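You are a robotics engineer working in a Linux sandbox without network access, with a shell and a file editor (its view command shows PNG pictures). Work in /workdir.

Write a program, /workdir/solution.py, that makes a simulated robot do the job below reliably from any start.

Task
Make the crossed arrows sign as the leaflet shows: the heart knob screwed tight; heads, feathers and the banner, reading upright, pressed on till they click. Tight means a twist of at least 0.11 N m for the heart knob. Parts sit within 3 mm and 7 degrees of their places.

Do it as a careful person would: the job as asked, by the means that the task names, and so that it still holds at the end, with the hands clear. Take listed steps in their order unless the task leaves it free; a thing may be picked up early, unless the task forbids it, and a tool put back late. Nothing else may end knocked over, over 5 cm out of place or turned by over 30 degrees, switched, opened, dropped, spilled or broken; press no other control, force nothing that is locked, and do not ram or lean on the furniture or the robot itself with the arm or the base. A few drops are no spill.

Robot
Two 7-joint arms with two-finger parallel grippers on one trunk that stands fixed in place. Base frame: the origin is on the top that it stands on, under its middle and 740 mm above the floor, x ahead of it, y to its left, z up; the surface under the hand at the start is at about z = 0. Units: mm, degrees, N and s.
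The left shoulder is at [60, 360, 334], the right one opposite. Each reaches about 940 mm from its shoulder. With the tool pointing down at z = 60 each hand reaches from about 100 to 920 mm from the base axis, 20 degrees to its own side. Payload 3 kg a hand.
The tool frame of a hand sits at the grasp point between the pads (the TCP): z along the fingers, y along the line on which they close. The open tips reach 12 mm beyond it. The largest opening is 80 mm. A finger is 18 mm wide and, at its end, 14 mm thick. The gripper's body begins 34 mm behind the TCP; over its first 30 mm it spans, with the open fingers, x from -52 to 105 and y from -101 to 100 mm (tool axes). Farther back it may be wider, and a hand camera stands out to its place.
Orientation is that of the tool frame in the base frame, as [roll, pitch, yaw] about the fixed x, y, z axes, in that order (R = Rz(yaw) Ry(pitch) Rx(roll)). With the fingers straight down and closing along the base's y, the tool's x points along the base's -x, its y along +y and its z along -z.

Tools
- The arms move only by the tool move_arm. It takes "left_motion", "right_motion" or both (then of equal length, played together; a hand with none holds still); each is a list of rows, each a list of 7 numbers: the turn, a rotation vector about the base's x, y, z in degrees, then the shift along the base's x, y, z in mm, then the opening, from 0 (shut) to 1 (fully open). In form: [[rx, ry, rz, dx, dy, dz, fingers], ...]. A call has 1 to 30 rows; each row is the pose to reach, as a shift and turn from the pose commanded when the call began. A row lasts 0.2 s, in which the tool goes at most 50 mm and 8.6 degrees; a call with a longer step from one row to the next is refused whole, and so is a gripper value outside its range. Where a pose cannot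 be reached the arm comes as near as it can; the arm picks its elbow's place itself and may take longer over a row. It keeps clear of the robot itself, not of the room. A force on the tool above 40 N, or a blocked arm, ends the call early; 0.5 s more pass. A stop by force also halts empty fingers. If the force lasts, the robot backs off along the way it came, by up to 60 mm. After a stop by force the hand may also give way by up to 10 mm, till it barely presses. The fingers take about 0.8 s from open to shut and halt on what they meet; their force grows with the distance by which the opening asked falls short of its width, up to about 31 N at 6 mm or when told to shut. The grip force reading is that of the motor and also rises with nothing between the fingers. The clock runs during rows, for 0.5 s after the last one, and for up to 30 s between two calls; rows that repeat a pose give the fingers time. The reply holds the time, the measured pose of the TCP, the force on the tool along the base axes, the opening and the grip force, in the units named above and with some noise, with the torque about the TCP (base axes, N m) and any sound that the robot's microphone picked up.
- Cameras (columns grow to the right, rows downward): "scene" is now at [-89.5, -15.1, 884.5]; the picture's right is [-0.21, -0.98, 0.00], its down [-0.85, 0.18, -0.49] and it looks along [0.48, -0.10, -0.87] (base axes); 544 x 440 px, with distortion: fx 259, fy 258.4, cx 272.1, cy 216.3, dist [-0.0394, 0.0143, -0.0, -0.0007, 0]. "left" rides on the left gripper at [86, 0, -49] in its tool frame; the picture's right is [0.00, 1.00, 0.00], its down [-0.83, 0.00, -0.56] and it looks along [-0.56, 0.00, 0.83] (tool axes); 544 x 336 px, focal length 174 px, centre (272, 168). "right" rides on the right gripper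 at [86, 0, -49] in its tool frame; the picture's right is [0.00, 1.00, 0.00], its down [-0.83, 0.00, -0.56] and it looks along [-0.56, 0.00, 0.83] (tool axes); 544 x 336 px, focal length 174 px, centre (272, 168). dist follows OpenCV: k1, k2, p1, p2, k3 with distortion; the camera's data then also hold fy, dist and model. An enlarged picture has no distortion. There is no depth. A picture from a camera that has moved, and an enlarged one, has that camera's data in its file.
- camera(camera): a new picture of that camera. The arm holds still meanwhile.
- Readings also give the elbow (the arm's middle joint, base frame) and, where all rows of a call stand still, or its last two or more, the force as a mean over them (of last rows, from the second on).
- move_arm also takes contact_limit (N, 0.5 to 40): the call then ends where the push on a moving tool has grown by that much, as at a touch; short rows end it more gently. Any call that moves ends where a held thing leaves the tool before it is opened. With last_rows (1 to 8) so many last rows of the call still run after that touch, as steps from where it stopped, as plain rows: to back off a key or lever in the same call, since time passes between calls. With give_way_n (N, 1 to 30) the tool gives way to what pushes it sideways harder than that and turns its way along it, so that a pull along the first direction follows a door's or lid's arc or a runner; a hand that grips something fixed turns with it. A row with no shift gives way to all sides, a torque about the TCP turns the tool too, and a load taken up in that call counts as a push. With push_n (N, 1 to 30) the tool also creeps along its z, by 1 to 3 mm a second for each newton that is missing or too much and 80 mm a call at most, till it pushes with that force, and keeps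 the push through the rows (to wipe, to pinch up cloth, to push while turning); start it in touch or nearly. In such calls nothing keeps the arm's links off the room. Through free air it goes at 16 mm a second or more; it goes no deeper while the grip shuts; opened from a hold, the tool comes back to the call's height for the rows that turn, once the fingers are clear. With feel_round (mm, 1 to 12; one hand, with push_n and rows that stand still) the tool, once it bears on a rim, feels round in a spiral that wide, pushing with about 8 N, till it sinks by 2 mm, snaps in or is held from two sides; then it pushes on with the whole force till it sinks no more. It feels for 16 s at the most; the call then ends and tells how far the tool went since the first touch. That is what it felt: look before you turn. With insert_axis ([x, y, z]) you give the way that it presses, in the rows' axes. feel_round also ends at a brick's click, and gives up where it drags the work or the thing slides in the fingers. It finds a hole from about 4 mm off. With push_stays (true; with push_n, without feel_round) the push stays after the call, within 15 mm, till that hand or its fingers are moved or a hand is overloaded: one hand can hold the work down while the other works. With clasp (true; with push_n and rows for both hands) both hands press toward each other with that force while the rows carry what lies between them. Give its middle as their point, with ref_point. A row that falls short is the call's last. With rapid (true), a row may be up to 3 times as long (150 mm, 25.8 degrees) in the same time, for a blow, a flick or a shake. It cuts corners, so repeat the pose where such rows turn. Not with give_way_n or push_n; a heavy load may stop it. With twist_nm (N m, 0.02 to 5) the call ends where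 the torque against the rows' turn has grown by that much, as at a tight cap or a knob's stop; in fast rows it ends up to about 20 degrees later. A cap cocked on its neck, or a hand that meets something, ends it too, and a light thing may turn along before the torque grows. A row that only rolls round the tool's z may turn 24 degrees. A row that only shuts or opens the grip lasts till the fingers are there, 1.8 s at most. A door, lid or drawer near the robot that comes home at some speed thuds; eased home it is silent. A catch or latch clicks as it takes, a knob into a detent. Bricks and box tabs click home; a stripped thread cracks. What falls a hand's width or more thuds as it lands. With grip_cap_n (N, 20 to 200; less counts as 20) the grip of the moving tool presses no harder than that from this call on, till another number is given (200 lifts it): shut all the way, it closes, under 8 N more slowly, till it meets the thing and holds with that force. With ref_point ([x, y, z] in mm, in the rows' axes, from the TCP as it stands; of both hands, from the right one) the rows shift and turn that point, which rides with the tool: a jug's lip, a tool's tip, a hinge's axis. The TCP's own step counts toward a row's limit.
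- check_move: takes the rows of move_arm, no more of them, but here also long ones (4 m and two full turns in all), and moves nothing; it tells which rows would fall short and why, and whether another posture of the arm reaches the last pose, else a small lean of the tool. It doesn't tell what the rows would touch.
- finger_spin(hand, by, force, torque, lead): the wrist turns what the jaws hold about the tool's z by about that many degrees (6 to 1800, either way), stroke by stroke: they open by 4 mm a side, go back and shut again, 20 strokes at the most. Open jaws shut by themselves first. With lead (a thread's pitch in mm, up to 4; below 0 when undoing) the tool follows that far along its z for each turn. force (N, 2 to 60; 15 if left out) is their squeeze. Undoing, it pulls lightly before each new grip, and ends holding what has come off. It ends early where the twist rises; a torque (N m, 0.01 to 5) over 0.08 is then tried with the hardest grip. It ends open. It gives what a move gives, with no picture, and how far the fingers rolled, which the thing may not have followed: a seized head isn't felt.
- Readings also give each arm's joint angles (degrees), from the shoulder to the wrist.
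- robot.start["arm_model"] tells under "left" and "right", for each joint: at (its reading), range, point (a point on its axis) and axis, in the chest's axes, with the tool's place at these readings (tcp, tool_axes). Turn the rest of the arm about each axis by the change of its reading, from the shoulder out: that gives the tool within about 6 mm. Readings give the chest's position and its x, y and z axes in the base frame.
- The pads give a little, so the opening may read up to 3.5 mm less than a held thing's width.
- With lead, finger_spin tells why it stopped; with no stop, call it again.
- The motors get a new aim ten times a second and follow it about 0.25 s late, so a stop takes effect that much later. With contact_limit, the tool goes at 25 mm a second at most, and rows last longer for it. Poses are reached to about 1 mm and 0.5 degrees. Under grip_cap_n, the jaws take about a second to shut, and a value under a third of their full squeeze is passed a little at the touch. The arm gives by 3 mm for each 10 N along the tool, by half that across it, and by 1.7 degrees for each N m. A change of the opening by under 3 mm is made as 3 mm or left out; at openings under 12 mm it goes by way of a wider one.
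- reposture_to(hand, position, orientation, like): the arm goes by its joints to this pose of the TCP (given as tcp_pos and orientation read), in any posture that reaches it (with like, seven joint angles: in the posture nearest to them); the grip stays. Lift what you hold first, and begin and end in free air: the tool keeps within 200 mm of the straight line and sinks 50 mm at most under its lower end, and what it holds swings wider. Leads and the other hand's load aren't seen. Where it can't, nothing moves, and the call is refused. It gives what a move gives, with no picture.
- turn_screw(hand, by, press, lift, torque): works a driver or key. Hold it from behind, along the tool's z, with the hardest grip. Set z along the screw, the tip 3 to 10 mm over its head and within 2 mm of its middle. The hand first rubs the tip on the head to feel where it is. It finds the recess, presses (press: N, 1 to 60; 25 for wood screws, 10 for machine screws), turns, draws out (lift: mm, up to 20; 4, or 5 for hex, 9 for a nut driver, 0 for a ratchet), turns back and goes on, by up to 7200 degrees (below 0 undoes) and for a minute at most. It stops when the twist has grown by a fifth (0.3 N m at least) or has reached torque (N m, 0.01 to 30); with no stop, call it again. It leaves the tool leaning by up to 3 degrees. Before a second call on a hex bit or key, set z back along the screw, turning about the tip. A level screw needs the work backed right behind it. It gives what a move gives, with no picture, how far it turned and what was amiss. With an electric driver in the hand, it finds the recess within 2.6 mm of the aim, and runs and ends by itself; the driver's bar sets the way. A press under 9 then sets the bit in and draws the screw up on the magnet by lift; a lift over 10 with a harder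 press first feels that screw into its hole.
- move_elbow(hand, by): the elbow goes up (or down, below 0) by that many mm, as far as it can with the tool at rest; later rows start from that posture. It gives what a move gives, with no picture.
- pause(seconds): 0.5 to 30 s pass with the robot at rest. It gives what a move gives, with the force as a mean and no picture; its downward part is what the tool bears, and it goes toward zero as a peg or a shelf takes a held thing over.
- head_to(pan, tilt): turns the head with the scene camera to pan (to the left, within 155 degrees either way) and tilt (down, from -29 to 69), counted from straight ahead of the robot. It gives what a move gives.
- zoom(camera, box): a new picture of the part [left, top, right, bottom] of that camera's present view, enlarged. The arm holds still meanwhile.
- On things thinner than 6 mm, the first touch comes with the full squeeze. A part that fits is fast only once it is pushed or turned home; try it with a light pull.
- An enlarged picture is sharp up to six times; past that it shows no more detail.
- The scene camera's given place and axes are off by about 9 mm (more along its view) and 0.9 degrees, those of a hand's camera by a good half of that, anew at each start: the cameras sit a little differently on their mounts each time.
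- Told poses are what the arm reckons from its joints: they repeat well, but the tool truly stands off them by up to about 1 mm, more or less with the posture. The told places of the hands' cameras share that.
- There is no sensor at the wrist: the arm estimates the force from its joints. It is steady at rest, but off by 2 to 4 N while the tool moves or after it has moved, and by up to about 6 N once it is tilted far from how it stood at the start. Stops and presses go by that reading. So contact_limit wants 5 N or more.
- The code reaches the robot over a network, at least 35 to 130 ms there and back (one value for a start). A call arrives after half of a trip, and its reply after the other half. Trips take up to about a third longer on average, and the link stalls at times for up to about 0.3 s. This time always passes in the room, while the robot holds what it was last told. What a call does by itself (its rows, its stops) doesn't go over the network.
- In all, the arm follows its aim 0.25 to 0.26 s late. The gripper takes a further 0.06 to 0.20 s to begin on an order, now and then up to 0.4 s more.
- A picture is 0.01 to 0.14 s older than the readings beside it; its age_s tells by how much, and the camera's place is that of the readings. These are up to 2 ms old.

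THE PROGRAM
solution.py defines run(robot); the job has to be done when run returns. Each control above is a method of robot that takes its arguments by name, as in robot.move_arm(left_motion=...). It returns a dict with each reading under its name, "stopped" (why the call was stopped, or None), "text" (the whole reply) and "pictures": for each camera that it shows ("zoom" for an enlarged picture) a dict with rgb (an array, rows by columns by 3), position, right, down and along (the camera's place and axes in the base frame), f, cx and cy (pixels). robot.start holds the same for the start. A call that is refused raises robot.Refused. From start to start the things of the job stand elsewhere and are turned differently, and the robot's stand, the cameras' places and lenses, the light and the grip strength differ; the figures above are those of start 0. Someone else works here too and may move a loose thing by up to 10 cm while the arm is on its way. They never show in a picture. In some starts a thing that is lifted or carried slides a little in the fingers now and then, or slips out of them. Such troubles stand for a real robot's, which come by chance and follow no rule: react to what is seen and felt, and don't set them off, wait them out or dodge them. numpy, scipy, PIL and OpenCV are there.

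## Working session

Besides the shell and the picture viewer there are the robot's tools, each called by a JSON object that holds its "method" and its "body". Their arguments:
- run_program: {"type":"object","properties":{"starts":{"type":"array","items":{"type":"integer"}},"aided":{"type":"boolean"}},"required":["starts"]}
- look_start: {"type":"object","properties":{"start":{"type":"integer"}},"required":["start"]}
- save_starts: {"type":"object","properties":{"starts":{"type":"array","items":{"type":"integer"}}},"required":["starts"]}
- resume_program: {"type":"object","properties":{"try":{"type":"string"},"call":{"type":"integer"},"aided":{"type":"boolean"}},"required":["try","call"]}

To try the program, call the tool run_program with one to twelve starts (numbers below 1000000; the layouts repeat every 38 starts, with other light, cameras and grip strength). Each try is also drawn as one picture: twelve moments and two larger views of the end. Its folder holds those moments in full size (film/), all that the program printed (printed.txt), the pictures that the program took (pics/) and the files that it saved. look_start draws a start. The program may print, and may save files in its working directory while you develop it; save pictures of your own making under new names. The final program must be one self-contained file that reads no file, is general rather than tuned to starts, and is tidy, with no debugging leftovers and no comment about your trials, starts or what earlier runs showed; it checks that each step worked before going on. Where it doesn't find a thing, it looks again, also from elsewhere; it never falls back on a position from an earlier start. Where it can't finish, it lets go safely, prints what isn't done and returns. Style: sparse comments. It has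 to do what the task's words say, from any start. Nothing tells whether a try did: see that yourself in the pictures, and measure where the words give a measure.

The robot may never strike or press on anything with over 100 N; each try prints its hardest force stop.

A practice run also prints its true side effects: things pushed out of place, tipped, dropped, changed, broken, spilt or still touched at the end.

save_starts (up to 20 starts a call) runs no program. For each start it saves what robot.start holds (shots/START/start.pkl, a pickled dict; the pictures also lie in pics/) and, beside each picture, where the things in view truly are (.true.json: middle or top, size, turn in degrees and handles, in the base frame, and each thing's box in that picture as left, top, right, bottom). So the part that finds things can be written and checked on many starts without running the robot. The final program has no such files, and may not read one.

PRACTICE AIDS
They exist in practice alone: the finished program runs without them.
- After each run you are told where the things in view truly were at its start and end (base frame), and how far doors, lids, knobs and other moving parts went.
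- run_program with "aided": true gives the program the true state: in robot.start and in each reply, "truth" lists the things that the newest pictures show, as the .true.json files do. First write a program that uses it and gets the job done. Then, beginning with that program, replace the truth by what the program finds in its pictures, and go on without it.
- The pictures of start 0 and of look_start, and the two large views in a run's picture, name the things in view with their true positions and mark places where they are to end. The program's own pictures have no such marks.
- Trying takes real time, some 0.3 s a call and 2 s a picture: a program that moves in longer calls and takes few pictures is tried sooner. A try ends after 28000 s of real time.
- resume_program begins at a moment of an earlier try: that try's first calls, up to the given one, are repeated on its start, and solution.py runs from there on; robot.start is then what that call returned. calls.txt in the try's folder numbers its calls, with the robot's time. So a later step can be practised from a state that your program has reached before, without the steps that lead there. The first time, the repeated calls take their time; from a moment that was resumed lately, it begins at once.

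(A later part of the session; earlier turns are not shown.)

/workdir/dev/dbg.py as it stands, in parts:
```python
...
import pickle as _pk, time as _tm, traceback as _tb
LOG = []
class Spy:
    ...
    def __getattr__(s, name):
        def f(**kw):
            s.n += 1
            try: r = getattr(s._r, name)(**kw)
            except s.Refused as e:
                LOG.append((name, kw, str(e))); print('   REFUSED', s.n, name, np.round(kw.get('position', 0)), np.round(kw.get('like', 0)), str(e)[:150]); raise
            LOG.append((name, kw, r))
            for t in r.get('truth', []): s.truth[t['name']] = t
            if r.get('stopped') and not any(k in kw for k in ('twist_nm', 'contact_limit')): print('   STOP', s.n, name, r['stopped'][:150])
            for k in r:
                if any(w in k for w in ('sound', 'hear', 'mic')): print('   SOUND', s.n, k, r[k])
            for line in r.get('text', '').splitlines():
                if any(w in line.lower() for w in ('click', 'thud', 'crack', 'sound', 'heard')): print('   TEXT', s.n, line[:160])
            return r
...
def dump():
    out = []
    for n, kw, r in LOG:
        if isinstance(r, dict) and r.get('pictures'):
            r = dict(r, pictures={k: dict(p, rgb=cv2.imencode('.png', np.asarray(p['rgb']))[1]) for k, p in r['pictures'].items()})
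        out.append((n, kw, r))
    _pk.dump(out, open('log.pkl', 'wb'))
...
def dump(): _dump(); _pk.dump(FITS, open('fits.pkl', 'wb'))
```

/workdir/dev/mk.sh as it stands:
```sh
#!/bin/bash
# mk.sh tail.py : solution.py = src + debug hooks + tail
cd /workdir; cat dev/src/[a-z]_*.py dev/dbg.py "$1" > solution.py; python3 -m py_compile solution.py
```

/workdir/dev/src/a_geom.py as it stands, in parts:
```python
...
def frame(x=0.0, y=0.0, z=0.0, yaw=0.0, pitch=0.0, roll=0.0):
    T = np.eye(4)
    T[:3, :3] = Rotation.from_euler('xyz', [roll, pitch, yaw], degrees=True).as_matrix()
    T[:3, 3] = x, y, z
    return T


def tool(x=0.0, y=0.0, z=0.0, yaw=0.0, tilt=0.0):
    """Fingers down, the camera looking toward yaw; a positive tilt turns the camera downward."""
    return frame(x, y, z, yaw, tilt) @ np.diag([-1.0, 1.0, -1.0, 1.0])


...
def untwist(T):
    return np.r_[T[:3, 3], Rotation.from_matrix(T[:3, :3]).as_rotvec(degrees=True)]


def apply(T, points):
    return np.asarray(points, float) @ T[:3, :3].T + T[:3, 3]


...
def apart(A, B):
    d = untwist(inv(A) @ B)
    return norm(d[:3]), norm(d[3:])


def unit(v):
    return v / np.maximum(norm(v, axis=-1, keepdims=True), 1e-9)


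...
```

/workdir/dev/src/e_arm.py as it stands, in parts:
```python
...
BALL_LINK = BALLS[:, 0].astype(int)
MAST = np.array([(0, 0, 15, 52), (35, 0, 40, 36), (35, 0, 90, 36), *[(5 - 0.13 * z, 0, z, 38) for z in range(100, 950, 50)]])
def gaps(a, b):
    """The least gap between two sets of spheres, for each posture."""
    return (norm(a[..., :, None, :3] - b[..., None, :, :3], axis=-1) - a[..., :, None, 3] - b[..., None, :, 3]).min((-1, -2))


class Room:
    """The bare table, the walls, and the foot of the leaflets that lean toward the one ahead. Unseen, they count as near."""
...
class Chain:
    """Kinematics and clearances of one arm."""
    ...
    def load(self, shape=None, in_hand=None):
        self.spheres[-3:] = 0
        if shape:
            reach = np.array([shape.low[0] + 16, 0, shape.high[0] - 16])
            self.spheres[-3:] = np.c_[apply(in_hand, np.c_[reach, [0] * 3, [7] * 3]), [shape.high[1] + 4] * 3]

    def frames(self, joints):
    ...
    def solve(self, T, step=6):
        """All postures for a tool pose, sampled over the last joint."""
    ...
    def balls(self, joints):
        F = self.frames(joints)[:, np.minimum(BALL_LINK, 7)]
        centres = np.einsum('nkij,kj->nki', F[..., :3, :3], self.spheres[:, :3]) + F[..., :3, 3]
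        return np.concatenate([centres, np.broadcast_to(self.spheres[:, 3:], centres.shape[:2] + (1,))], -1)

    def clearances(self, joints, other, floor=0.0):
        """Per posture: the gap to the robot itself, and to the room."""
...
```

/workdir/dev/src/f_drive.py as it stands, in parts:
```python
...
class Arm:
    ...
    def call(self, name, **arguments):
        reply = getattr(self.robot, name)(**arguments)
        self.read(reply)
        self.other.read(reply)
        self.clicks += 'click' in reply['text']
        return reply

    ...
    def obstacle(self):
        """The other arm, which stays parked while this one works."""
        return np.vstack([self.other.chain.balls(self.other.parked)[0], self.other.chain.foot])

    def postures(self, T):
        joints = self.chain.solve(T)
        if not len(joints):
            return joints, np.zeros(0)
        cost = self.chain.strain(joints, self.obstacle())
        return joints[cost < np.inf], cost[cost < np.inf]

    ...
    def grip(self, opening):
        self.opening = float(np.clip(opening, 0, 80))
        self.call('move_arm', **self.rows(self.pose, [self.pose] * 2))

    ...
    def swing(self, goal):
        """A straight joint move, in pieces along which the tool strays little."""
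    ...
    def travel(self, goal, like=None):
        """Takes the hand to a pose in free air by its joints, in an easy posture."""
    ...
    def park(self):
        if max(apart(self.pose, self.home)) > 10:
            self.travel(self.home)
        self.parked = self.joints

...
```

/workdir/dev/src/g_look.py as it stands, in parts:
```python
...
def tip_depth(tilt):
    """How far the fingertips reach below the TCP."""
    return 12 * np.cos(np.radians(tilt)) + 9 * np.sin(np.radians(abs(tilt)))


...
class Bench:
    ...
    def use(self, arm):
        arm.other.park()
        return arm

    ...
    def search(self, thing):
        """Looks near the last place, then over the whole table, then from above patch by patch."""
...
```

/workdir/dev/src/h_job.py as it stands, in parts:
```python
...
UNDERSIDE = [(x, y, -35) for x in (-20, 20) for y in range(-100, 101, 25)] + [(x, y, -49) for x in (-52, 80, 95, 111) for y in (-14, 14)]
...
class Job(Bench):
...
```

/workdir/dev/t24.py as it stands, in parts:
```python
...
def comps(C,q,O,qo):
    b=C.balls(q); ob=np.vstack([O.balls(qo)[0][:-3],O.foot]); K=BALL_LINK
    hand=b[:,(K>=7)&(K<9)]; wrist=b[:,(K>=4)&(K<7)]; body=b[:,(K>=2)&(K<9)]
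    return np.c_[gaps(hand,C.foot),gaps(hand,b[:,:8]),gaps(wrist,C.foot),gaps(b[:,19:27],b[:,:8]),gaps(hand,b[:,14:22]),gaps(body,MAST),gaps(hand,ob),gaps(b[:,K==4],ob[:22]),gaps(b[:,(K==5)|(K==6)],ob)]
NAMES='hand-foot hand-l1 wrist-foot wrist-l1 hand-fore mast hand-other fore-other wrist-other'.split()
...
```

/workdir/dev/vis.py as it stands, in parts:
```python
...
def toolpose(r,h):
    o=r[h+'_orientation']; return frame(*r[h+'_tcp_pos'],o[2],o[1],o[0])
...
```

```bash
cd /workdir/dev; cat > t25.py <<'EOF'
from t5 import *
import glob
E=[];M=[]
for f in sorted(glob.glob('/workdir/runs/02[6-9]*/log.pkl')):
    L=pickle.load(open(f,'rb')); last=L[0][2]
    for i,(n,kw,r) in enumerate(L):
        if isinstance(r,str): continue
        if n=='reposture_to' and not r['stopped']:
            h=kw['hand']; G=frame(*kw['position'],*kw['orientation'][::-1]); E.append(np.r_[untwist(inv(G)@toolpose(r,h)),r['time_s']-last['time_s'],apart(toolpose(last,h),G)[0]])
        if n=='move_arm' and not r['stopped'] and len(kw)==1:
            h=list(kw)[0][:-7]; row=np.array(kw[h+'_motion'][-1]); a=np.array(last[h+'_tcp_pos']); b=np.array(r[h+'_tcp_pos'])
            M.append(np.r_[b-a-row[3:6],norm(row[3:6]),len(kw[h+'_motion'])])
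        if 'left_joint angles' in r: last=r
E=np.array(E);M=np.array(M)
print(len(E),'repo abs err pct50/90/99',np.percentile(np.abs(E[:,:6]),[50,90,99],axis=0)); print('short ones',E[E[:,7]<60][:12])
for lo,hi in((0,.01),(.01,1),(1,3),(3,30),(30,200)):
    m=(M[:,3]>=lo)&(M[:,3]<hi); print(lo,hi,m.sum(),np.percentile(np.abs(M[m,:3]),[50,90],axis=0).ravel())
EOF
python3 t25.py
```

```text
638 repo abs err pct50/90/99 [[0.2  0.23 0.2  0.1  0.1  0.1 ]
 [0.53 0.55 0.5  0.2  0.2  0.22]
 [0.85 0.93 0.8  0.3  0.3  0.42]]
short ones [[-0.12 -0.17  0.4   0.    0.2  -0.11  1.3  14.28]
 [-0.18  0.51 -0.1  -0.   -0.1  -0.03  1.   29.71]
 [-0.12 -0.05  0.    0.    0.3  -0.16  1.7  41.43]
 [ 0.3   0.26  0.1   0.2  -0.1   0.05  1.3  47.51]
 [ 0.01 -0.12  0.1  -0.1  -0.   -0.16  1.4  24.95]
 [-0.32 -0.58  0.2  -0.1   0.1   0.22  1.8  51.34]
 [ 0.06 -0.35  0.4   0.2  -0.1   0.36  1.1  25.  ]
 [ 0.75  0.23  0.4   0.1  -0.1   0.05  1.7  41.82]
 [-0.16  0.55 -0.    0.1  -0.1  -0.16  1.3  46.71]
 [ 0.29 -0.22  0.   -0.2   0.2   0.1   1.4  24.26]
 [-0.41 -0.19 -0.    0.   -0.    0.02  1.7  51.46]
 [ 0.1  -0.39  0.1  -0.21  0.1  -0.02  3.1  55.31]]
0 0.01 176 [0.1  0.1  0.1  0.4  0.4  0.95]
0.01 1 349 [0.31 0.24 0.27 0.73 0.64 0.73]
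1 3 112 [0.22 0.23 0.69 0.8  0.63 2.76]
3 30 134 [0.2  0.29 0.5  0.69 0.72 3.37]
30 200 99 [0.3  0.28 0.2  0.64 0.7  0.7 ]
```

```bash
cd /workdir; cat > dev/x9.py <<'EOF'
import os as _os, re as _re
def run(robot):
    robot=Spy(robot); b=Job(robot); room=b.room; room.wall=690.; room.foot[:]=520.
    m=_re.search(r'start(\d+)',_os.getcwd()); seed=int(m.group(1)) if m else int(abs(robot.start['pictures']['scene']['position'][0])*1000)
    print('cwd',_os.getcwd(),seed)
    rng=np.random.default_rng(seed); R,L=b.arms; data=[]; t0=_tm.time()
    for a in (L,R): a.park()
    def gap(arm,q):
        C=arm.chain; bb=C.balls(q); ob=np.vstack([arm.other.chain.balls(arm.other.joints)[0][:-3],arm.other.chain.foot]); K=BALL_LINK
        hand=bb[:,(K>=7)&(K<9)]; body=bb[:,(K>=2)&(K<9)]
        return np.min([gaps(hand,C.foot)-38,gaps(hand,bb[:,:8])-33,gaps(bb[:,19:27],bb[:,:8])-19,gaps(hand,bb[:,14:22])-25,gaps(body,MAST)-0,
                       gaps(hand,ob)-36,(gaps(bb[:,K==4],ob[:22])-115)/2,gaps(bb[:,(K==5)|(K==6)],ob)-40],0)
    def pose(p,c): return tool(c[0]+p[0]*np.cos(np.radians(p[1])),c[1]+p[0]*np.sin(np.radians(p[1])),p[2]+tip_depth(p[4]),p[3],p[4])
    episode=0
    while _tm.time()-t0<1300:
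        episode+=1; kind=rng.choice(list('AAAAABBC')); 
        arm=R if kind=='A' or kind=='C' and rng.random()<.5 else L
        c=(0,0) if kind=='C' else (60,-360)
        lo=np.array([100,-95 if kind!='B' else -40,2 if kind!='C' else 50,-1e9,-22 if kind!='C' else -1]); hi=np.array([250 if kind=='A' else 330,95,100,1e9,33 if kind!='C' else 1])
        try: b.use(arm)
        except Trouble: continue
        arm.grip(rng.choice([0,0,50,80]))
        for _ in range(300):
            p=rng.uniform(np.r_[lo[:2],95,-180,lo[4]],np.r_[hi[:2],100,180,hi[4]]); T=pose(p,c); q=arm.postures(T)[0]
            if len(q):
                g=gap(arm,q); q=q[(g>8)&(g<35)]
                if len(q): break
        else: continue
        try: arm.travel(T,q[rng.integers(len(q))])
        except Trouble as e: continue
        for step in range(40):
            for _ in range(150):
                n=(p+rng.normal(0,1,5)*(10,6,14,14,7)-(2,0,8,0,0)).clip(lo,hi); T=pose(n,c)
                if apply(T,UNDERSIDE)[:,2].min()<28 or n[0]>235 and n[2]<32: continue
                q=arm.chain.solve(T); q=q[np.abs(q-arm.joints).max(1)<30]
                if not len(q): continue
                g=gap(arm,q); now=gap(arm,arm.joints[None])[0]
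                q=q[(g>-14)&(g<max(10,now-3))&(arm.chain.clearances(q,arm.obstacle())[1]>5)]
                if len(q): break
            else: break
            like=q[rng.integers(len(q))]; before=arm.joints
            try:
                r=arm.call('reposture_to',hand=arm.side,position=T[:3,3].tolist(),orientation=Rotation.from_matrix(T[:3,:3]).as_euler('xyz',degrees=True).tolist(),like=like.tolist())
                data.append((kind,arm.side,before,like,arm.other.joints,arm.width,'stop' if r['stopped'] else 'ok',arm.joints)); p=n
                if r['stopped']: break
            except robot.Refused as e: data.append((kind,arm.side,before,like,arm.other.joints,arm.width,str(e),None))
        for _ in range(12):
            if arm.pose[2,3]>=100: break
            q=np.vstack([arm.chain.solve(frame(*(unit(arm.pose[:2,3]-c)*d),30)@arm.pose) for d in (0,10,25)]); q=q[np.abs(q-arm.joints).max(1)<35]
            if not len(q): break
            for like in q[np.argsort(-gap(arm,q))][:3]:
                try: arm.swing(like); break
                except (robot.Refused,Trouble): pass
        _pk.dump(data,open('probes.pkl','wb'))
    print(episode,len(data),sum(d[6]=='ok' for d in data))
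EOF
sed -i "s/LOG.append((name, kw, str(e))); print('   REFUSED'/LOG.append((name, kw, str(e))); QUIET or print('   REFUSED'/; s/^LOG = \[\]/LOG = []; QUIET = False/" dev/dbg.py; sed -i "s/^import os as _os, re as _re/import os as _os, re as _re\nQUIET=True/" dev/x9.py; dev/mk.sh dev/x9.py; echo ok
```

```text
ok
```

{"method": "run_program", "body": {"starts": [9,47,85,123,161,199]}}

```text
start 9: the program ran to its end; ended at 1877 s after 2006 calls; force stops 7, the hardest at 46 N; side effects: none; picture: runs/029_start9/film.png
truly, at the start (base frame, mm): round sign middle [254.0, 21.0, 21.0], turned -92.0 degrees; white arrow shaft middle [271.0, 176.0, 12.0], turned -179.0 degrees; brown arrow shaft middle [305.0, -195.0, 12.0], turned -12.0 degrees; white arrow head middle [395.0, -312.0, 5.0], turned -1.0 degrees; white arrow feather middle [433.0, 201.0, 5.0], turned 80.0 degrees; brown arrow head middle [286.0, 265.0, 5.0], turned -79.0 degrees; brown arrow feather middle [461.0, 47.0, 5.0], turned -34.0 degrees; heart knob middle [491.0, -324.0, 13.0], turned -140.0 degrees; word banner middle [430.0, -52.0, 5.0], turned 129.0 degrees; light switch rocker middle [734.0, -450.0, 453.0], turned to 7.0 degrees (shut -7.0, open 7.0); leaflet middle [627.0, -25.0, 133.0], turned -92.0 degrees; red short wedge block middle [422.0, 433.0, 9.0], turned -3.0 degrees; pink long wedge block middle [428.0, 506.0, 9.0], turned 4.0 degrees; pink slim slant block middle [283.0, 431.0, 9.0], turned 4.0 degrees; red square block middle [283.0, 504.0, 9.0], turned -178.0 degrees; white square block middle [428.0, 577.0, 9.0], turned -176.0 degrees
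truly, at the end (base frame, mm): round sign middle [254.0, 21.0, 21.0], turned -92.0 degrees; white arrow shaft middle [271.0, 176.0, 12.0], turned -179.0 degrees; brown arrow shaft middle [306.0, -190.0, 12.0], turned -16.0 degrees; white arrow head middle [350.0, -336.0, 5.0], turned -2.0 degrees; white arrow feather middle [433.0, 201.0, 5.0], turned 80.0 degrees; brown arrow head middle [286.0, 265.0, 5.0], turned -79.0 degrees; brown arrow feather middle [461.0, 47.0, 5.0], turned -34.0 degrees; word banner middle [430.0, -52.0, 5.0], turned 129.0 degrees; red short wedge block middle [422.0, 433.0, 9.0], turned -3.0 degrees; pink long wedge block middle [428.0, 506.0, 9.0], turned 4.0 degrees; pink slim slant block middle [283.0, 431.0, 9.0], turned 4.0 degrees; white square block middle [428.0, 577.0, 9.0], turned -176.0 degrees; teal wide slant block middle [283.0, 577.0, 9.0], turned -176.0 degrees; leaflet middle [627.0, -25.0, 133.0], turned -92.0 degrees
truly, parts that move: light switch rocker turns from -7 (shut) to 7 (open) degrees: 7 at the start, 7 to 7 on the way, 7 at the end
cwd /workdir/runs/029_start9 9
   STOP 365 reposture_to stopped (left hand): the force on the tool passed its limit at 40 N (the readings are from after the stop); the commanded pose is now the measured one
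   STOP 502 reposture_to stopped (right hand): the force on the tool passed its limit at 45 N (the readings are from after the stop); the commanded pose is now the measured on
   STOP 535 reposture_to stopped (right hand): the arm was blocked (arm near the robot's body); the commanded pose is now the measured one
   STOP 718 reposture_to stopped (right hand): the force on the tool passed its limit at 40 N (the readings are from after the stop); the commanded pose is now the measured on
   STOP 876 reposture_to stopped (right hand): the arm was blocked (arm near the robot's body); the commanded pose is now the measured one
   STOP 1103 reposture_to stopped (right hand): the arm was blocked (arm near the robot's body); the commanded pose is now the measured one
   STOP 1175 reposture_to stopped (right hand): the force on the tool passed its limit at 42 N (the readings are from after the stop); the commanded pose is now the measured on
   STOP 1368 reposture_to stopped (right hand): the force on the tool passed its limit at 46 N (the readings are from after the stop); the commanded pose is now the measured on
   STOP 1803 reposture_to stopped (right hand): the force on the tool passed its limit at 40 N (the readings are from after the stop); the commanded pose is now the measured on
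   STOP 1939 reposture_to stopped (left hand): the force on the tool passed its limit at 43 N (the readings are from after the stop); the commanded pose is now the measured one
   STOP 1961 reposture_to stopped (right hand): the arm was blocked (arm near the robot's body); the commanded pose is now the measured one
53 1659 943

start 47: the program ran to its end; ended at 1991 s after 1930 calls; force stops 10, the hardest at 80 N; side effects: none; picture: runs/029_start47/film.png
truly, at the start (base frame, mm): round sign middle [254.0, 21.0, 21.0], turned -92.0 degrees; white arrow shaft middle [271.0, 176.0, 12.0], turned -179.0 degrees; brown arrow shaft middle [305.0, -195.0, 12.0], turned -12.0 degrees; white arrow head middle [395.0, -312.0, 5.0], turned -1.0 degrees; white arrow feather middle [433.0, 201.0, 5.0], turned 80.0 degrees; brown arrow head middle [286.0, 265.0, 5.0], turned -79.0 degrees; brown arrow feather middle [461.0, 47.0, 5.0], turned -34.0 degrees; heart knob middle [491.0, -324.0, 13.0], turned -140.0 degrees; word banner middle [430.0, -52.0, 5.0], turned 129.0 degrees; leaflet middle [627.0, -25.0, 133.0], turned -92.0 degrees; red short wedge block middle [422.0, 433.0, 9.0], turned -3.0 degrees; pink long wedge block middle [428.0, 506.0, 9.0], turned 4.0 degrees; white square block middle [428.0, 577.0, 9.0], turned -176.0 degrees; pink slim slant block middle [283.0, 431.0, 9.0], turned 4.0 degrees
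truly, at the end (base frame, mm): round sign middle [254.0, 21.0, 21.0], turned -92.0 degrees; white arrow shaft middle [271.0, 176.0, 12.0], turned -179.0 degrees; brown arrow shaft middle [258.0, -195.0, 12.0], turned -21.0 degrees; white arrow head middle [395.0, -312.0, 5.0], turned -1.0 degrees; white arrow feather middle [433.0, 201.0, 5.0], turned 80.0 degrees; brown arrow head middle [286.0, 265.0, 5.0], turned -79.0 degrees; brown arrow feather middle [461.0, 47.0, 5.0], turned -34.0 degrees; heart knob middle [491.0, -324.0, 13.0], turned -140.0 degrees; word banner middle [430.0, -52.0, 5.0], turned 129.0 degrees; red short wedge block middle [422.0, 433.0, 9.0], turned -3.0 degrees; pink long wedge block middle [428.0, 506.0, 9.0], turned 4.0 degrees; pink slim slant block middle [283.0, 431.0, 9.0], turned 4.0 degrees; red square block middle [283.0, 504.0, 9.0], turned -178.0 degrees; white square block middle [428.0, 577.0, 9.0], turned -176.0 degrees; teal wide slant block middle [283.0, 577.0, 9.0], turned -176.0 degrees
ts limit at 55 N (the readings are from after the stop); the commanded pose is now the measured one
   STOP 380 reposture_to stopped (right hand): the arm was blocked (arm near the robot's body); the commanded pose is now the measured one
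   STOP 382 reposture_to stopped (right hand): the arm was blocked (arm near the robot's body); the commanded pose is now the measured one
   STOP 463 reposture_to stopped (left hand): the force on the tool passed its limit at 44 N (the readings are from after the stop); the commanded pose is now the measured one
   STOP 647 reposture_to stopped (right hand): the force on the tool passed its limit at 40 N (the readings are from after the stop); the commanded pose is now the measured on
   STOP 726 reposture_to stopped (right hand): the force on the tool passed its limit at 48 N (the readings are from after the stop); the commanded pose is now the measured on
   STOP 756 reposture_to stopped (left hand): the force on the tool passed its limit at 51 N (the readings are from after the stop); the commanded pose is now the measured one
   STOP 818 reposture_to stopped (right hand): the arm was blocked (arm near the robot's body); the commanded pose is now the measured one
   STOP 923 reposture_to stopped (right hand): the arm was blocked (arm near the robot's body); the commanded pose is now the measured one
   STOP 1006 reposture_to stopped (right hand): the force on the tool passed its limit at 80 N (the readings are from after the stop); the commanded pose is now the measured on
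   STOP 1071 reposture_to stopped (right hand): the force on the tool passed its limit at 40 N (the readings are from after the stop); the commanded pose is now the measured on
   STOP 1329 reposture_to stopped (right hand): the arm was blocked (arm near the robot's body); the commanded pose is now the measured one
   STOP 1338 reposture_to stopped (right hand): the arm was blocked (arm near the robot's body); the commanded pose is now the measured one
   STOP 1506 reposture_to stopped (right hand): the force on the tool passed its limit at 54 N (the readings are from after the stop); the commanded pose is now the measured on
   STOP 1588 reposture_to stopped (right hand): the force on the tool passed its limit at 43 N (the readings are from after the stop); the commanded pose is now the measured on
   STOP 1839 reposture_to stopped (right hand): the arm was blocked (arm near the robot's body); the commanded pose is now the measured one
51 1599 932

start 85: the program ran to its end; ended at 1927 s after 2118 calls; force stops 8, the hardest at 88 N; side effects: none; picture: runs/029_start85/film.png
truly, at the start (base frame, mm): round sign middle [254.0, 21.0, 21.0], turned -92.0 degrees; white arrow shaft middle [271.0, 176.0, 12.0], turned -179.0 degrees; brown arrow shaft middle [305.0, -195.0, 12.0], turned -12.0 degrees; white arrow head middle [395.0, -312.0, 5.0], turned -1.0 degrees; white arrow feather middle [433.0, 201.0, 5.0], turned 80.0 degrees; brown arrow head middle [286.0, 265.0, 5.0], turned -79.0 degrees; brown arrow feather middle [461.0, 47.0, 5.0], turned -34.0 degrees; heart knob middle [491.0, -324.0, 13.0], turned -140.0 degrees; word banner middle [430.0, -52.0, 5.0], turned 129.0 degrees; light switch rocker middle [734.0, -450.0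, 453.0], turned to 7.0 degrees (shut -7.0, open 7.0); leaflet middle [627.0, -25.0, 133.0], turned -92.0 degrees; red short wedge block middle [422.0, 433.0, 9.0], turned -3.0 degrees; pink long wedge block middle [428.0, 506.0, 9.0], turned 4.0 degrees; pink slim slant block middle [283.0, 431.0, 9.0], turned 4.0 degrees; white square block middle [428.0, 577.0, 9.0], turned -176.0 degrees; red square block middle [283.0, 504.0, 9.0], turned -178.0 degrees
truly, at the end (base frame, mm): round sign middle [254.0, 21.0, 21.0], turned -92.0 degrees; white arrow shaft middle [271.0, 176.0, 12.0], turned -179.0 degrees; brown arrow shaft middle [259.0, -418.0, 12.0], turned 23.0 degrees; white arrow head middle [337.0, -423.0, 5.0], turned 12.0 degrees; white arrow feather middle [433.0, 201.0, 5.0], turned 80.0 degrees; brown arrow head middle [286.0, 265.0, 5.0], turned -79.0 degrees; brown arrow feather middle [461.0, 47.0, 5.0], turned -34.0 degrees; heart knob middle [491.0, -324.0, 13.0], turned -140.0 degrees; word banner middle [430.0, -52.0, 5.0], turned 129.0 degrees; red short wedge block middle [422.0, 433.0, 9.0], turned -3.0 degrees; pink long wedge block middle [428.0, 506.0, 9.0], turned 4.0 degrees; pink slim slant block middle [283.0, 431.0, 9.0], turned 4.0 degrees; red square block middle [283.0, 504.0, 9.0], turned -178.0 degrees; white square block middle [428.0, 577.0, 9.0], turned -176.0 degrees; teal wide slant block middle [283.0, 577.0, 9.0], turned -176.0 degrees
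truly, parts that move: light switch rocker turns from -7 (shut) to 7 (open) degrees: 7 at the start, 7 to 7 on the way, 7 at the end
cwd /workdir/runs/029_start85 85
   STOP 362 reposture_to stopped (right hand): the arm was blocked (arm near the robot's body); the commanded pose is now the measured one
   STOP 809 reposture_to stopped (right hand): the arm was blocked (arm near the robot's body); the commanded pose is now the measured one
   STOP 899 reposture_to stopped (right hand): the force on the tool passed its limit at 40 N (the readings are from after the stop); the commanded pose is now the measured on
   STOP 984 reposture_to stopped (left hand): the force on the tool passed its limit at 40 N (the readings are from after the stop); the commanded pose is now the measured one
   STOP 1051 reposture_to stopped (right hand): the force on the tool passed its limit at 44 N (the readings are from after the stop); the commanded pose is now the measured on
   STOP 1185 move_arm stopped in row 2 (left hand): the arm was blocked (arm near the other arm); the commanded pose is now the measured one
   STOP 1500 reposture_to stopped (right hand): the force on the tool passed its limit at 55 N (the readings are from after the stop); the commanded pose is now the measured on
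   STOP 1632 reposture_to stopped (right hand): the force on the tool passed its limit at 88 N (the readings are from after the stop); the commanded pose is now the measured on
   STOP 1647 reposture_to stopped (right hand): the force on the tool passed its limit at 46 N (the readings are from after the stop); the commanded pose is now the measured on
   STOP 1680 reposture_to stopped (right hand): the force on the tool passed its limit at 54 N (the readings are from after the stop); the commanded pose is now the measured on
   STOP 1759 reposture_to stopped (left hand): the force on the tool passed its limit at 52 N (the readings are from after the stop); the commanded pose is now the measured one
   STOP 2005 reposture_to stopped (right hand): the arm was blocked (arm near the robot's body); the commanded pose is now the measured one
53 1656 999

start 123: the program ran to its end; ended at 2017 s after 2064 calls; force stops 7, the hardest at 171 N; side effects: none; picture: runs/029_start123/film.png
truly, at the start (base frame, mm): round sign middle [254.0, 21.0, 21.0], turned -92.0 degrees; white arrow shaft middle [271.0, 176.0, 12.0], turned -179.0 degrees; brown arrow shaft middle [305.0, -195.0, 12.0], turned -12.0 degrees; white arrow head middle [395.0, -312.0, 5.0], turned -1.0 degrees; white arrow feather middle [433.0, 201.0, 5.0], turned 80.0 degrees; brown arrow head middle [286.0, 265.0, 5.0], turned -79.0 degrees; brown arrow feather middle [461.0, 47.0, 5.0], turned -34.0 degrees; heart knob middle [491.0, -324.0, 13.0], turned -140.0 degrees; word banner middle [430.0, -52.0, 5.0], turned 129.0 degrees; leaflet middle [627.0, -25.0, 133.0], turned -92.0 degrees; red short wedge block middle [422.0, 433.0, 9.0], turned -3.0 degrees
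truly, at the end (base frame, mm): round sign middle [254.0, 21.0, 21.0], turned -92.0 degrees; white arrow shaft middle [271.0, 176.0, 12.0], turned -179.0 degrees; brown arrow shaft middle [337.0, -307.0, 12.0], turned -46.0 degrees; white arrow head middle [350.0, -366.0, 5.0], turned -21.0 degrees; white arrow feather middle [433.0, 201.0, 5.0], turned 80.0 degrees; brown arrow head middle [286.0, 265.0, 5.0], turned -79.0 degrees; brown arrow feather middle [461.0, 47.0, 5.0], turned -34.0 degrees; heart knob middle [491.0, -324.0, 13.0], turned -140.0 degrees; word banner middle [430.0, -52.0, 5.0], turned 129.0 degrees; red short wedge block middle [422.0, 433.0, 9.0], turned -3.0 degrees; pink long wedge block middle [428.0, 506.0, 9.0], turned 4.0 degrees; pink slim slant block middle [283.0, 431.0, 9.0], turned 4.0 degrees; red square block middle [283.0, 504.0, 9.0], turned -178.0 degrees; white square block middle [428.0, 577.0, 9.0], turned -176.0 degrees; teal wide slant block middle [283.0, 577.0, 9.0], turned -176.0 degrees
cwd /workdir/runs/029_start123 123
   STOP 132 reposture_to stopped (right hand): the arm was blocked (arm near the robot's body); the commanded pose is now the measured one
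   STOP 370 reposture_to stopped (right hand): the force on the tool passed its limit at 171 N (the readings are from after the stop); the commanded pose is now the measured o
   STOP 371 reposture_to stopped (right hand): the force on the tool passed its limit at 106 N (the readings are from after the stop); the commanded pose is now the measured o
   STOP 510 reposture_to stopped (left hand): the force on the tool passed its limit at 44 N (the readings are from after the stop); the commanded pose is now the measured one
   STOP 899 reposture_to stopped (right hand): the force on the tool passed its limit at 40 N (the readings are from after the stop); the commanded pose is now the measured on
   STOP 975 reposture_to stopped (left hand): the force on the tool passed its limit at 40 N (the readings are from after the stop); the commanded pose is now the measured one
   STOP 1158 reposture_to stopped (left hand): the force on the tool passed its limit at 50 N (the readings are from after the stop); the commanded pose is now the measured one
   STOP 1832 reposture_to stopped (left hand): the force on the tool passed its limit at 44 N (the readings are from after the stop); the commanded pose is now the measured one
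   STOP 1931 reposture_to stopped (right hand): the arm was blocked (arm near the robot's body); the commanded pose is now the measured one
48 1717 1010

start 161: the program ran to its end; ended at 2006 s after 1922 calls; force stops 7, the hardest at 74 N; side effects: none; picture: runs/029_start161/film.png
truly, at the start (base frame, mm): round sign middle [254.0, 21.0, 21.0], turned -92.0 degrees; white arrow shaft middle [271.0, 176.0, 12.0], turned -179.0 degrees; brown arrow shaft middle [305.0, -195.0, 12.0], turned -12.0 degrees; white arrow head middle [395.0, -312.0, 5.0], turned -1.0 degrees; white arrow feather middle [433.0, 201.0, 5.0], turned 80.0 degrees; brown arrow head middle [286.0, 265.0, 5.0], turned -79.0 degrees; brown arrow feather middle [461.0, 47.0, 5.0], turned -34.0 degrees; heart knob middle [491.0, -324.0, 13.0], turned -140.0 degrees; word banner middle [430.0, -52.0, 5.0], turned 129.0 degrees; light switch rocker middle [734.0, -450.0, 453.0], turned to 7.0 degrees (shut -7.0, open 7.0); leaflet middle [627.0, -25.0, 133.0], turned -92.0 degrees; red short wedge block middle [422.0, 433.0, 9.0], turned -3.0 degrees; pink long wedge block middle [428.0, 506.0, 9.0], turned 4.0 degrees; white square block middle [428.0, 577.0, 9.0], turned -176.0 degrees; pink slim slant block middle [283.0, 431.0, 9.0], turned 4.0 degrees
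truly, at the end (base frame, mm): round sign middle [254.0, 21.0, 21.0], turned -92.0 degrees; white arrow shaft middle [271.0, 176.0, 12.0], turned -179.0 degrees; brown arrow shaft middle [307.0, -173.0, 12.0], turned -33.0 degrees; white arrow head middle [395.0, -312.0, 5.0], turned -1.0 degrees; white arrow feather middle [433.0, 201.0, 5.0], turned 80.0 degrees; brown arrow head middle [286.0, 265.0, 5.0], turned -79.0 degrees; brown arrow feather middle [461.0, 47.0, 5.0], turned -34.0 degrees; heart knob middle [491.0, -324.0, 13.0], turned -140.0 degrees; word banner middle [430.0, -52.0, 5.0], turned 129.0 degrees; red short wedge block middle [422.0, 433.0, 9.0], turned -3.0 degrees; pink long wedge block middle [428.0, 506.0, 9.0], turned 4.0 degrees; pink slim slant block middle [283.0, 431.0, 9.0], turned 4.0 degrees; red square block middle [283.0, 504.0, 9.0], turned -178.0 degrees; white square block middle [428.0, 577.0, 9.0], turned -176.0 degrees; teal wide slant block middle [283.0, 577.0, 9.0], turned -176.0 degrees
truly, parts that move: light switch rocker turns from -7 (shut) to 7 (open) degrees: 7 at the start, 7 to 7 on the way, 7 at the end
cwd /workdir/runs/029_start161 161
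   STOP 118 reposture_to stopped (left hand): the force on the tool passed its limit at 40 N (the readings are from after the stop); the commanded pose is now the measured one
   STOP 458 reposture_to stopped (right hand): the arm was blocked (arm near the robot's body); the commanded pose is now the measured one
   STOP 501 reposture_to stopped (left hand): the force on the tool passed its limit at 46 N (the readings are from after the stop); the commanded pose is now the measured one
   STOP 583 reposture_to stopped (left hand): the force on the tool passed its limit at 43 N (the readings are from after the stop); the commanded pose is now the measured one
   STOP 619 reposture_to stopped (right hand): the force on the tool passed its limit at 74 N (the readings are from after the stop); the commanded pose is now the measured on
   STOP 851 reposture_to stopped (right hand): the arm was blocked (arm near the robot's body); the commanded pose is now the measured one
   STOP 1010 reposture_to stopped (right hand): the arm was blocked (arm near the robot's body); the commanded pose is now the measured one
   STOP 1214 reposture_to stopped (right hand): the arm was blocked (arm near the robot's body); the commanded pose is now the measured one
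   STOP 1375 reposture_to stopped (left hand): the force on the tool passed its limit at 40 N (the readings are from after the stop); the commanded pose is now the measured one
   STOP 1376 reposture_to stopped (left hand): the force on the tool passed its limit at 45 N (the readings are from after the stop); the commanded pose is now the measured one
   STOP 1827 reposture_to stopped (right hand): the force on the tool passed its limit at 40 N (the readings are from after the stop); the commanded pose is now the measured on
54 1563 1005

start 199: the program ran to its end; ended at 1943 s after 2058 calls; force stops 7, the hardest at 79 N; side effects: none; picture: runs/029_start199/film.png
truly, at the start (base frame, mm): round sign middle [254.0, 21.0, 21.0], turned -92.0 degrees; white arrow shaft middle [271.0, 176.0, 12.0], turned -179.0 degrees; brown arrow shaft middle [305.0, -195.0, 12.0], turned -12.0 degrees; white arrow head middle [395.0, -312.0, 5.0], turned -1.0 degrees; white arrow feather middle [433.0, 201.0, 5.0], turned 80.0 degrees; brown arrow head middle [286.0, 265.0, 5.0], turned -79.0 degrees; brown arrow feather middle [461.0, 47.0, 5.0], turned -34.0 degrees; heart knob middle [491.0, -324.0, 13.0], turned -140.0 degrees; word banner middle [430.0, -52.0, 5.0], turned 129.0 degrees; red short wedge block middle [422.0, 433.0, 9.0], turned -3.0 degrees; light switch rocker middle [734.0, -450.0, 453.0], turned to 7.0 degrees (shut -7.0, open 7.0); leaflet middle [627.0, -25.0, 133.0], turned -92.0 degrees; pink long wedge block middle [428.0, 506.0, 9.0], turned 4.0 degrees; white square block middle [428.0, 577.0, 9.0], turned -176.0 degrees; pink slim slant block middle [283.0, 431.0, 9.0], turned 4.0 degrees; red square block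 middle [283.0, 504.0, 9.0], turned -178.0 degrees
truly, at the end (base frame, mm): round sign middle [254.0, 21.0, 21.0], turned -92.0 degrees; white arrow shaft middle [271.0, 176.0, 12.0], turned -179.0 degrees; brown arrow shaft middle [270.0, -156.0, 12.0], turned -6.0 degrees; white arrow head middle [395.0, -312.0, 5.0], turned -1.0 degrees; white arrow feather middle [433.0, 201.0, 5.0], turned 80.0 degrees; brown arrow head middle [286.0, 265.0, 5.0], turned -79.0 degrees; brown arrow feather middle [461.0, 47.0, 5.0], turned -34.0 degrees; heart knob middle [491.0, -324.0, 13.0], turned -140.0 degrees; word banner middle [430.0, -52.0, 5.0], turned 129.0 degrees; red short wedge block middle [422.0, 433.0, 9.0], turned -3.0 degrees; pink long wedge block middle [428.0, 506.0, 9.0], turned 4.0 degrees; pink slim slant block middle [283.0, 431.0, 9.0], turned 4.0 degrees; red square block middle [283.0, 504.0, 9.0], turned -178.0 degrees; white square block middle [428.0, 577.0, 9.0], turned -176.0 degrees; teal wide slant block middle [283.0, 577.0, 9.0], turned -176.0 degrees
truly, parts that move: light switch rocker turns from -7 (shut) to 7 (open) degrees: 7 at the start, 7 to 7 on the way, 7 at the end
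cwd /workdir/runs/029_start199 199
   STOP 32 reposture_to stopped (right hand): the force on the tool passed its limit at 47 N (the readings are from after the stop); the commanded pose is now the measured on
   STOP 372 reposture_to stopped (left hand): the force on the tool passed its limit at 48 N (the readings are from after the stop); the commanded pose is now the measured one
   STOP 479 reposture_to stopped (right hand): the force on the tool passed its limit at 48 N (the readings are from after the stop); the commanded pose is now the measured on
   STOP 608 reposture_to stopped (right hand): the arm was blocked (arm near the robot's body); the commanded pose is now the measured one
   STOP 718 reposture_to stopped (left hand): the force on the tool passed its limit at 40 N (the readings are from after the stop); the commanded pose is now the measured one
   STOP 931 reposture_to stopped (right hand): the arm was blocked (arm near the robot's body); the commanded pose is now the measured one
   STOP 1514 reposture_to stopped (right hand): the force on the tool passed its limit at 79 N (the readings are from after the stop); the commanded pose is now the measured on
   STOP 1973 reposture_to stopped (left hand): the force on the tool passed its limit at 40 N (the readings are from after the stop); the commanded pose is now the measured one
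   STOP 2006 reposture_to stopped (right hand): the force on the tool passed its limit at 60 N (the readings are from after the stop); the commanded pose is now the measured on
52 1644 924
```

```bash
cd /workdir
cd dev; cat > t26.py <<'EOF'
from t24 import *
import collections
st=pickle.load(open('/workdir/shots/9/start.pkl','rb')); C={h:Chain(h,st,Room()) for h in('left','right')}
D=[d for f in sorted(glob.glob('/workdir/runs/029*/probes.pkl')) for d in pickle.load(open(f,'rb'))]
OT={'left':'right','right':'left'}
if __name__=='__main__':
    cnt=collections.Counter()
    for k,h,a,like,qo,w,res,q in D:
        dq=np.abs(q-like).max() if q is not None else -1
        cnt[k,res[:30],'' if dq<0 else 'same' if dq<1.5 else 'near' if dq<15 else 'far']+=1
    for k in sorted(cnt): print(k,cnt[k])
    print(NAMES)
    for k,h,a,like,qo,w,res,q in D:
        if res=='stop':
            F=C[h].frames(np.array([a,like,q]))[:,7]; t=np.clip((q-a)@(like-a)/((like-a)@(like-a)),0,1)
            print(k,h[0],'z',F[:,2,3],'off-line %.0f'%np.abs(a+t*(like-a)-q).max(),comps(C[h],np.array([a,like]),C[OT[h]],qo).clip(None,99)[:,[0,1,3,4,5,6,8]].ravel())
EOF
python3 t26.py | cut -c1-150 | head -90
```

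```text
(np.str_('A'), 'it found no way there; nothing', '') 3143
(np.str_('A'), 'ok', 'far') 37
(np.str_('A'), 'ok', 'near') 2125
(np.str_('A'), 'ok', 'same') 986
(np.str_('A'), 'stop', 'far') 28
(np.str_('A'), 'stop', 'near') 17
(np.str_('B'), 'it found no way there; nothing', '') 566
(np.str_('B'), 'ok', 'far') 3
(np.str_('B'), 'ok', 'near') 791
(np.str_('B'), 'ok', 'same') 715
(np.str_('B'), 'stop', 'far') 5
(np.str_('B'), 'stop', 'near') 12
(np.str_('B'), 'stop', 'same') 1
(np.str_('C'), 'it found no way there; nothing', '') 251
(np.str_('C'), 'ok', 'far') 13
(np.str_('C'), 'ok', 'near') 637
(np.str_('C'), 'ok', 'same') 506
(np.str_('C'), 'stop', 'far') 1
(np.str_('C'), 'stop', 'near') 1
['hand-foot', 'hand-l1', 'wrist-foot', 'wrist-l1', 'hand-fore', 'mast', 'hand-other', 'fore-other', 'wrist-other']
A r z [43. 42. 40.] off-line 2 [69. 73. 20. 77. 99. 99. 99. 64. 69. 19. 77. 99. 99. 99.]
A r z [17. 17. 15.] off-line 2 [80. 99. 16. 62. 22. 99. 99. 73. 97. 21. 64. 49. 99. 99.]
B l z [15. 15. 12.] off-line 2 [99. 99. 99. 47. 10. 87. 76. 99. 99. 99. 43. 19. 66. 46.]
A r z [14. 15. 13.] off-line 0 [44. 60. 52. 64. 85. 99. 99. 46. 63. 60. 65. 37. 99. 99.]
B l z [14. 15. 13.] off-line 2 [99. 99. 99. 61. -2. 99. 86. 99. 99. 99. 64. 59. 90. 44.]
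B l z [14. 14. 13.] off-line 2 [99. 99. 99. 77.  8. 82. 99. 99. 99. 99. 71. 14. 70. 99.]
B l z [25. 15. 24.] off-line 2 [99. 99. 99. 62. 24. 58. 49. 99. 99. 99. 64. 87. 50. 50.]
B l z [18. 15. 14.] off-line 0 [99. 99. 99. 45. 99. 49. 46. 99. 99. 99. 49. 99. 68. 63.]
A r z [100.  65.  97.] off-line 2 [99. 99. 30. 42. 99. 99. 99. 99. 99. 29. 45. 99. 99. 99.]
B l z [16. 16. 14.] off-line 1 [99. 99. 99. 44. 21. 40. 99. 99. 99. 99. 56. 43. 51. 99.]
B l z [19. 15. 14.] off-line 2 [99. 99. 99. 65. 52. 43. 52. 99. 99. 99. 50. 99. 45. 57.]
A r z [16. 16. 14.] off-line 1 [43. 57. 52. 67. 99. 99. 99. 52. 67. 21. 51. 99. 99. 99.]
A r z [63. 66. 66.] off-line 1 [99. 99. 29. 61. 99. 99. 99. 99. 99. 24. 64. 99. 99. 99.]
A r z [92. 93. 92.] off-line 4 [76. 68. 23. 41. 99. 99. 99. 97. 92. 24. 46. 99. 99. 99.]
A r z [85. 69. 72.] off-line 8 [64. 55. 28. 64. 99. 99. 99. 53. 54. 26. 65. 99. 99. 99.]
B l z [28. 23. 16.] off-line 0 [99. 99. 99. 67. 39. 65. 99. 99. 99. 99. 67. 33. 80. 99.]
A r z [15. 14. 13.] off-line 1 [ 58.  79.  86.  65. -10.  99.  99.  42.  66.  59.  66.  22.  99.  99.]
A r z [17. 17. 15.] off-line 1 [40. 50. 76. 49. 99. 99. 99. 34. 40. 86. 46. 99. 99. 99.]
B l z [29. 15. 13.] off-line 0 [99. 99. 99. 64. 34. 77. 66. 99. 99. 99. 64. 22. 62. 64.]
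A r z [14. 15. 13.] off-line 2 [45. 66. 85. 41. 61. 99. 99. 43. 63. 70. 42.  4. 99. 99.]
A r z [52. 80. 53.] off-line 1 [65. 84. 29. 77. 99. 99. 99. 63. 74. 22. 77. 99. 99. 99.]
B l z [40. 18. 14.] off-line 1 [99. 99. 99. 43. 60. 67. 99. 99. 99. 99. 42. 71. 60. 82.]
A r z [47. 49. 45.] off-line 0 [63. 64. 20. 73. 99. 99. 99. 68. 72. 24. 77. 99. 99. 99.]
A r z [15. 14. 13.] off-line 1 [42. 77. 56. 53. 23. 99. 99. 45. 62. 60. 55.  8. 99. 99.]
B l z [17. 17. 15.] off-line 1 [99. 99. 99. 63.  6. 44. 99. 99. 99. 99. 63. -6. 45. 99.]
A r z [20. 16. 15.] off-line 3 [37. 56. 67. 47. 99. 99. 99. 45. 64. 74. 43. 99. 99. 99.]
A r z [14. 16. 13.] off-line 0 [85. 99. 64. 57.  6. 99. 99. 48. 62. 44. 65. 12. 99. 99.]
A r z [108. 113. 108.] off-line 0 [75. 60. 16. 49. 99. 99. 99. 88. 73. 24. 47. 99. 99. 99.]
B l z [15. 16. 14.] off-line 1 [99. 99. 99. 57. 59. 52. 71. 99. 99. 99. 66. 71. 41. 74.]
A r z [108. 106. 107.] off-line 1 [58. 52. 14. 44. 99. 99. 99. 65. 59. 18. 54. 99. 99. 99.]
B l z [16. 17. 14.] off-line 0 [99. 99. 99. 61. 12. 60. 59. 99. 99. 99. 73. 47. 52. 64.]
A r z [28. 18. 27.] off-line 2 [94. 96. 19. 66. 99. 99. 99. 90. 97. 26. 65. 99. 99. 99.]
A r z [18. 15. 13.] off-line 2 [35. 51. 61. 77. 99. 99. 99. 37. 55. 54. 77. 99. 99. 99.]
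B l z [16. 16. 15.] off-line 3 [99. 99. 99. 43. 18. 61. 99. 99. 99. 99. 43.  1. 56. 99.]
A r z [98. 91. 97.] off-line 3 [99. 95. 19. 43. 99. 99. 99. 88. 81. 18. 42. 99. 99. 99.]
A r z [71. 60. 71.] off-line 0 [87. 81. 27. 77. 99. 99. 99. 79. 75. 27. 77. 99. 99. 99.]
A r z [16. 16. 14.] off-line 1 [67. 81. 99. 43.  4. 99. 99. 85. 92. 99. 45.  9. 99. 99.]
A r z [17. 17. 15.] off-line 1 [38. 58. 61. 55. 99. 99. 99. 40. 65. 75. 44. 99. 99. 99.]
A r z [52. 53. 51.] off-line 1 [86. 84. 24. 74. 99. 99. 99. 77. 75. 29. 77. 99. 99. 99.]
A r z [93. 74. 93.] off-line 1 [99. 94. 26. 45. 99. 99. 99. 83. 81. 24. 41. 99. 99. 99.]
A r z [28. 16. 26.] off-line 2 [65. 87. 86. 54. -3. 99. 99. 66. 89. 26. 70. 33. 99. 99.]
A r z [15. 14. 13.] off-line 1 [51. 71. 17. 61. 99. 99. 99. 54. 75. 17. 62. 99. 99. 99.]
C r z [62. 62. 60.] off-line 2 [ 55.  57.  49.  42. -13.  99.  99.  64.  73.  85.  47. -11.  99.  99.]
C r z [67. 62. 65.] off-line 1 [76. 76. 33. 44. 99. 99. 99. 62. 65. 26. 45. 99. 99. 99.]
A r z [111. 114. 113.] off-line 4 [77. 70. 43. 50. 99. 99. 99. 76. 69. 25. 49. 99. 99. 99.]
A r z [15. 23. 14.] off-line 1 [60. 75. 63. 77. -1. 99. 99. 45. 56. 49. 76. 99. 99. 99.]
B l z [14. 14. 13.] off-line 0 [99. 99. 99. 76. 51. 45. 53. 99. 99. 99. 59. 92. 42. 57.]
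A r z [15. 15. 14.] off-line 1 [61. 80. 84. 66. -3. 99. 99. 73. 92. 64. 59.  9. 99. 99.]
A r z [27. 16. 28.] off-line 1 [44. 53. 75. 64. 99. 99. 99. 47. 61. 76. 57. 99. 99. 99.]
A r z [16. 17. 15.] off-line 1 [87. 99. 95. 57.  2. 99. 99. 74. 99. 99. 54.  5. 99. 99.]
A r z [34. 16. 27.] off-line 11 [40. 52. 66. 58. 99. 99. 99. 35. 54. 64. 66. 99. 99. 99.]
A r z [21. 15. 14.] off-line 1 [75. 92. 55. 62. -4. 99. 99. 46. 64. 57. 66. 49. 99. 99.]
B l z [16. 17. 14.] off-line 2 [99. 99. 99. 60. 99. 99. 99. 99. 99. 99. 57. 99. 88. 99.]
A r z [77. 62. 68.] off-line 0 [99. 99. 29. 54. 99. 99. 99. 99. 99. 24. 47. 99. 99. 99.]
B l z [16. 17. 14.] off-line 0 [99. 99. 99. 56. 75. 87. 32. 99. 99. 99. 49. 99. 56. 36.]
A r z [17. 16. 14.] off-line 3 [50. 79. 87. 54. 99. 99. 99. 44. 65. 94. 42. 99. 99. 99.]
A r z [64. 54. 62.] off-line 0 [49. 48. 29. 44. 99. 99. 99. 50. 54. 25. 43. 99. 99. 99.]
A r z [16. 20. 15.] off-line 1 [82. 90. 25. 64. 99. 99. 99. 99. 99. 27. 65. 99. 99. 99.]
A r z [35. 53. 35.] off-line 0 [61. 67. 16. 77. 91. 99. 99. 67. 71. 21. 77. 45. 99. 99.]
A r z [16. 19. 18.] off-line 4 [35. 90. 45. 56. 10. 99. 99. 43. 80. 15. 59. 39. 99. 99.]
A r z [18. 18. 15.] off-line 2 [43. 57. 63. 45. 99. 99. 99. 45. 57. 62. 58. 99. 99. 99.]
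A r z [14. 15. 18.] off-line 14 [ 53.  89.  99.  71. -18.  99.  99.  45.  86.  99.  77.  -9.  99.  99.]
A r z [15. 16. 14.] off-line 0 [47. 63. 73. 77. 43. 99. 99. 41. 61. 58. 77. 47. 99. 99.]
B l z [29. 15. 14.] off-line 1 [99. 99. 99. 77. 50. 44. 76. 99. 99. 99. 76. 61. 33. 57.]
A r z [86. 66. 84.] off-line 1 [62. 59. 27. 64. 99. 99. 99. 77. 77. 26. 58. 99. 99. 99.]
```

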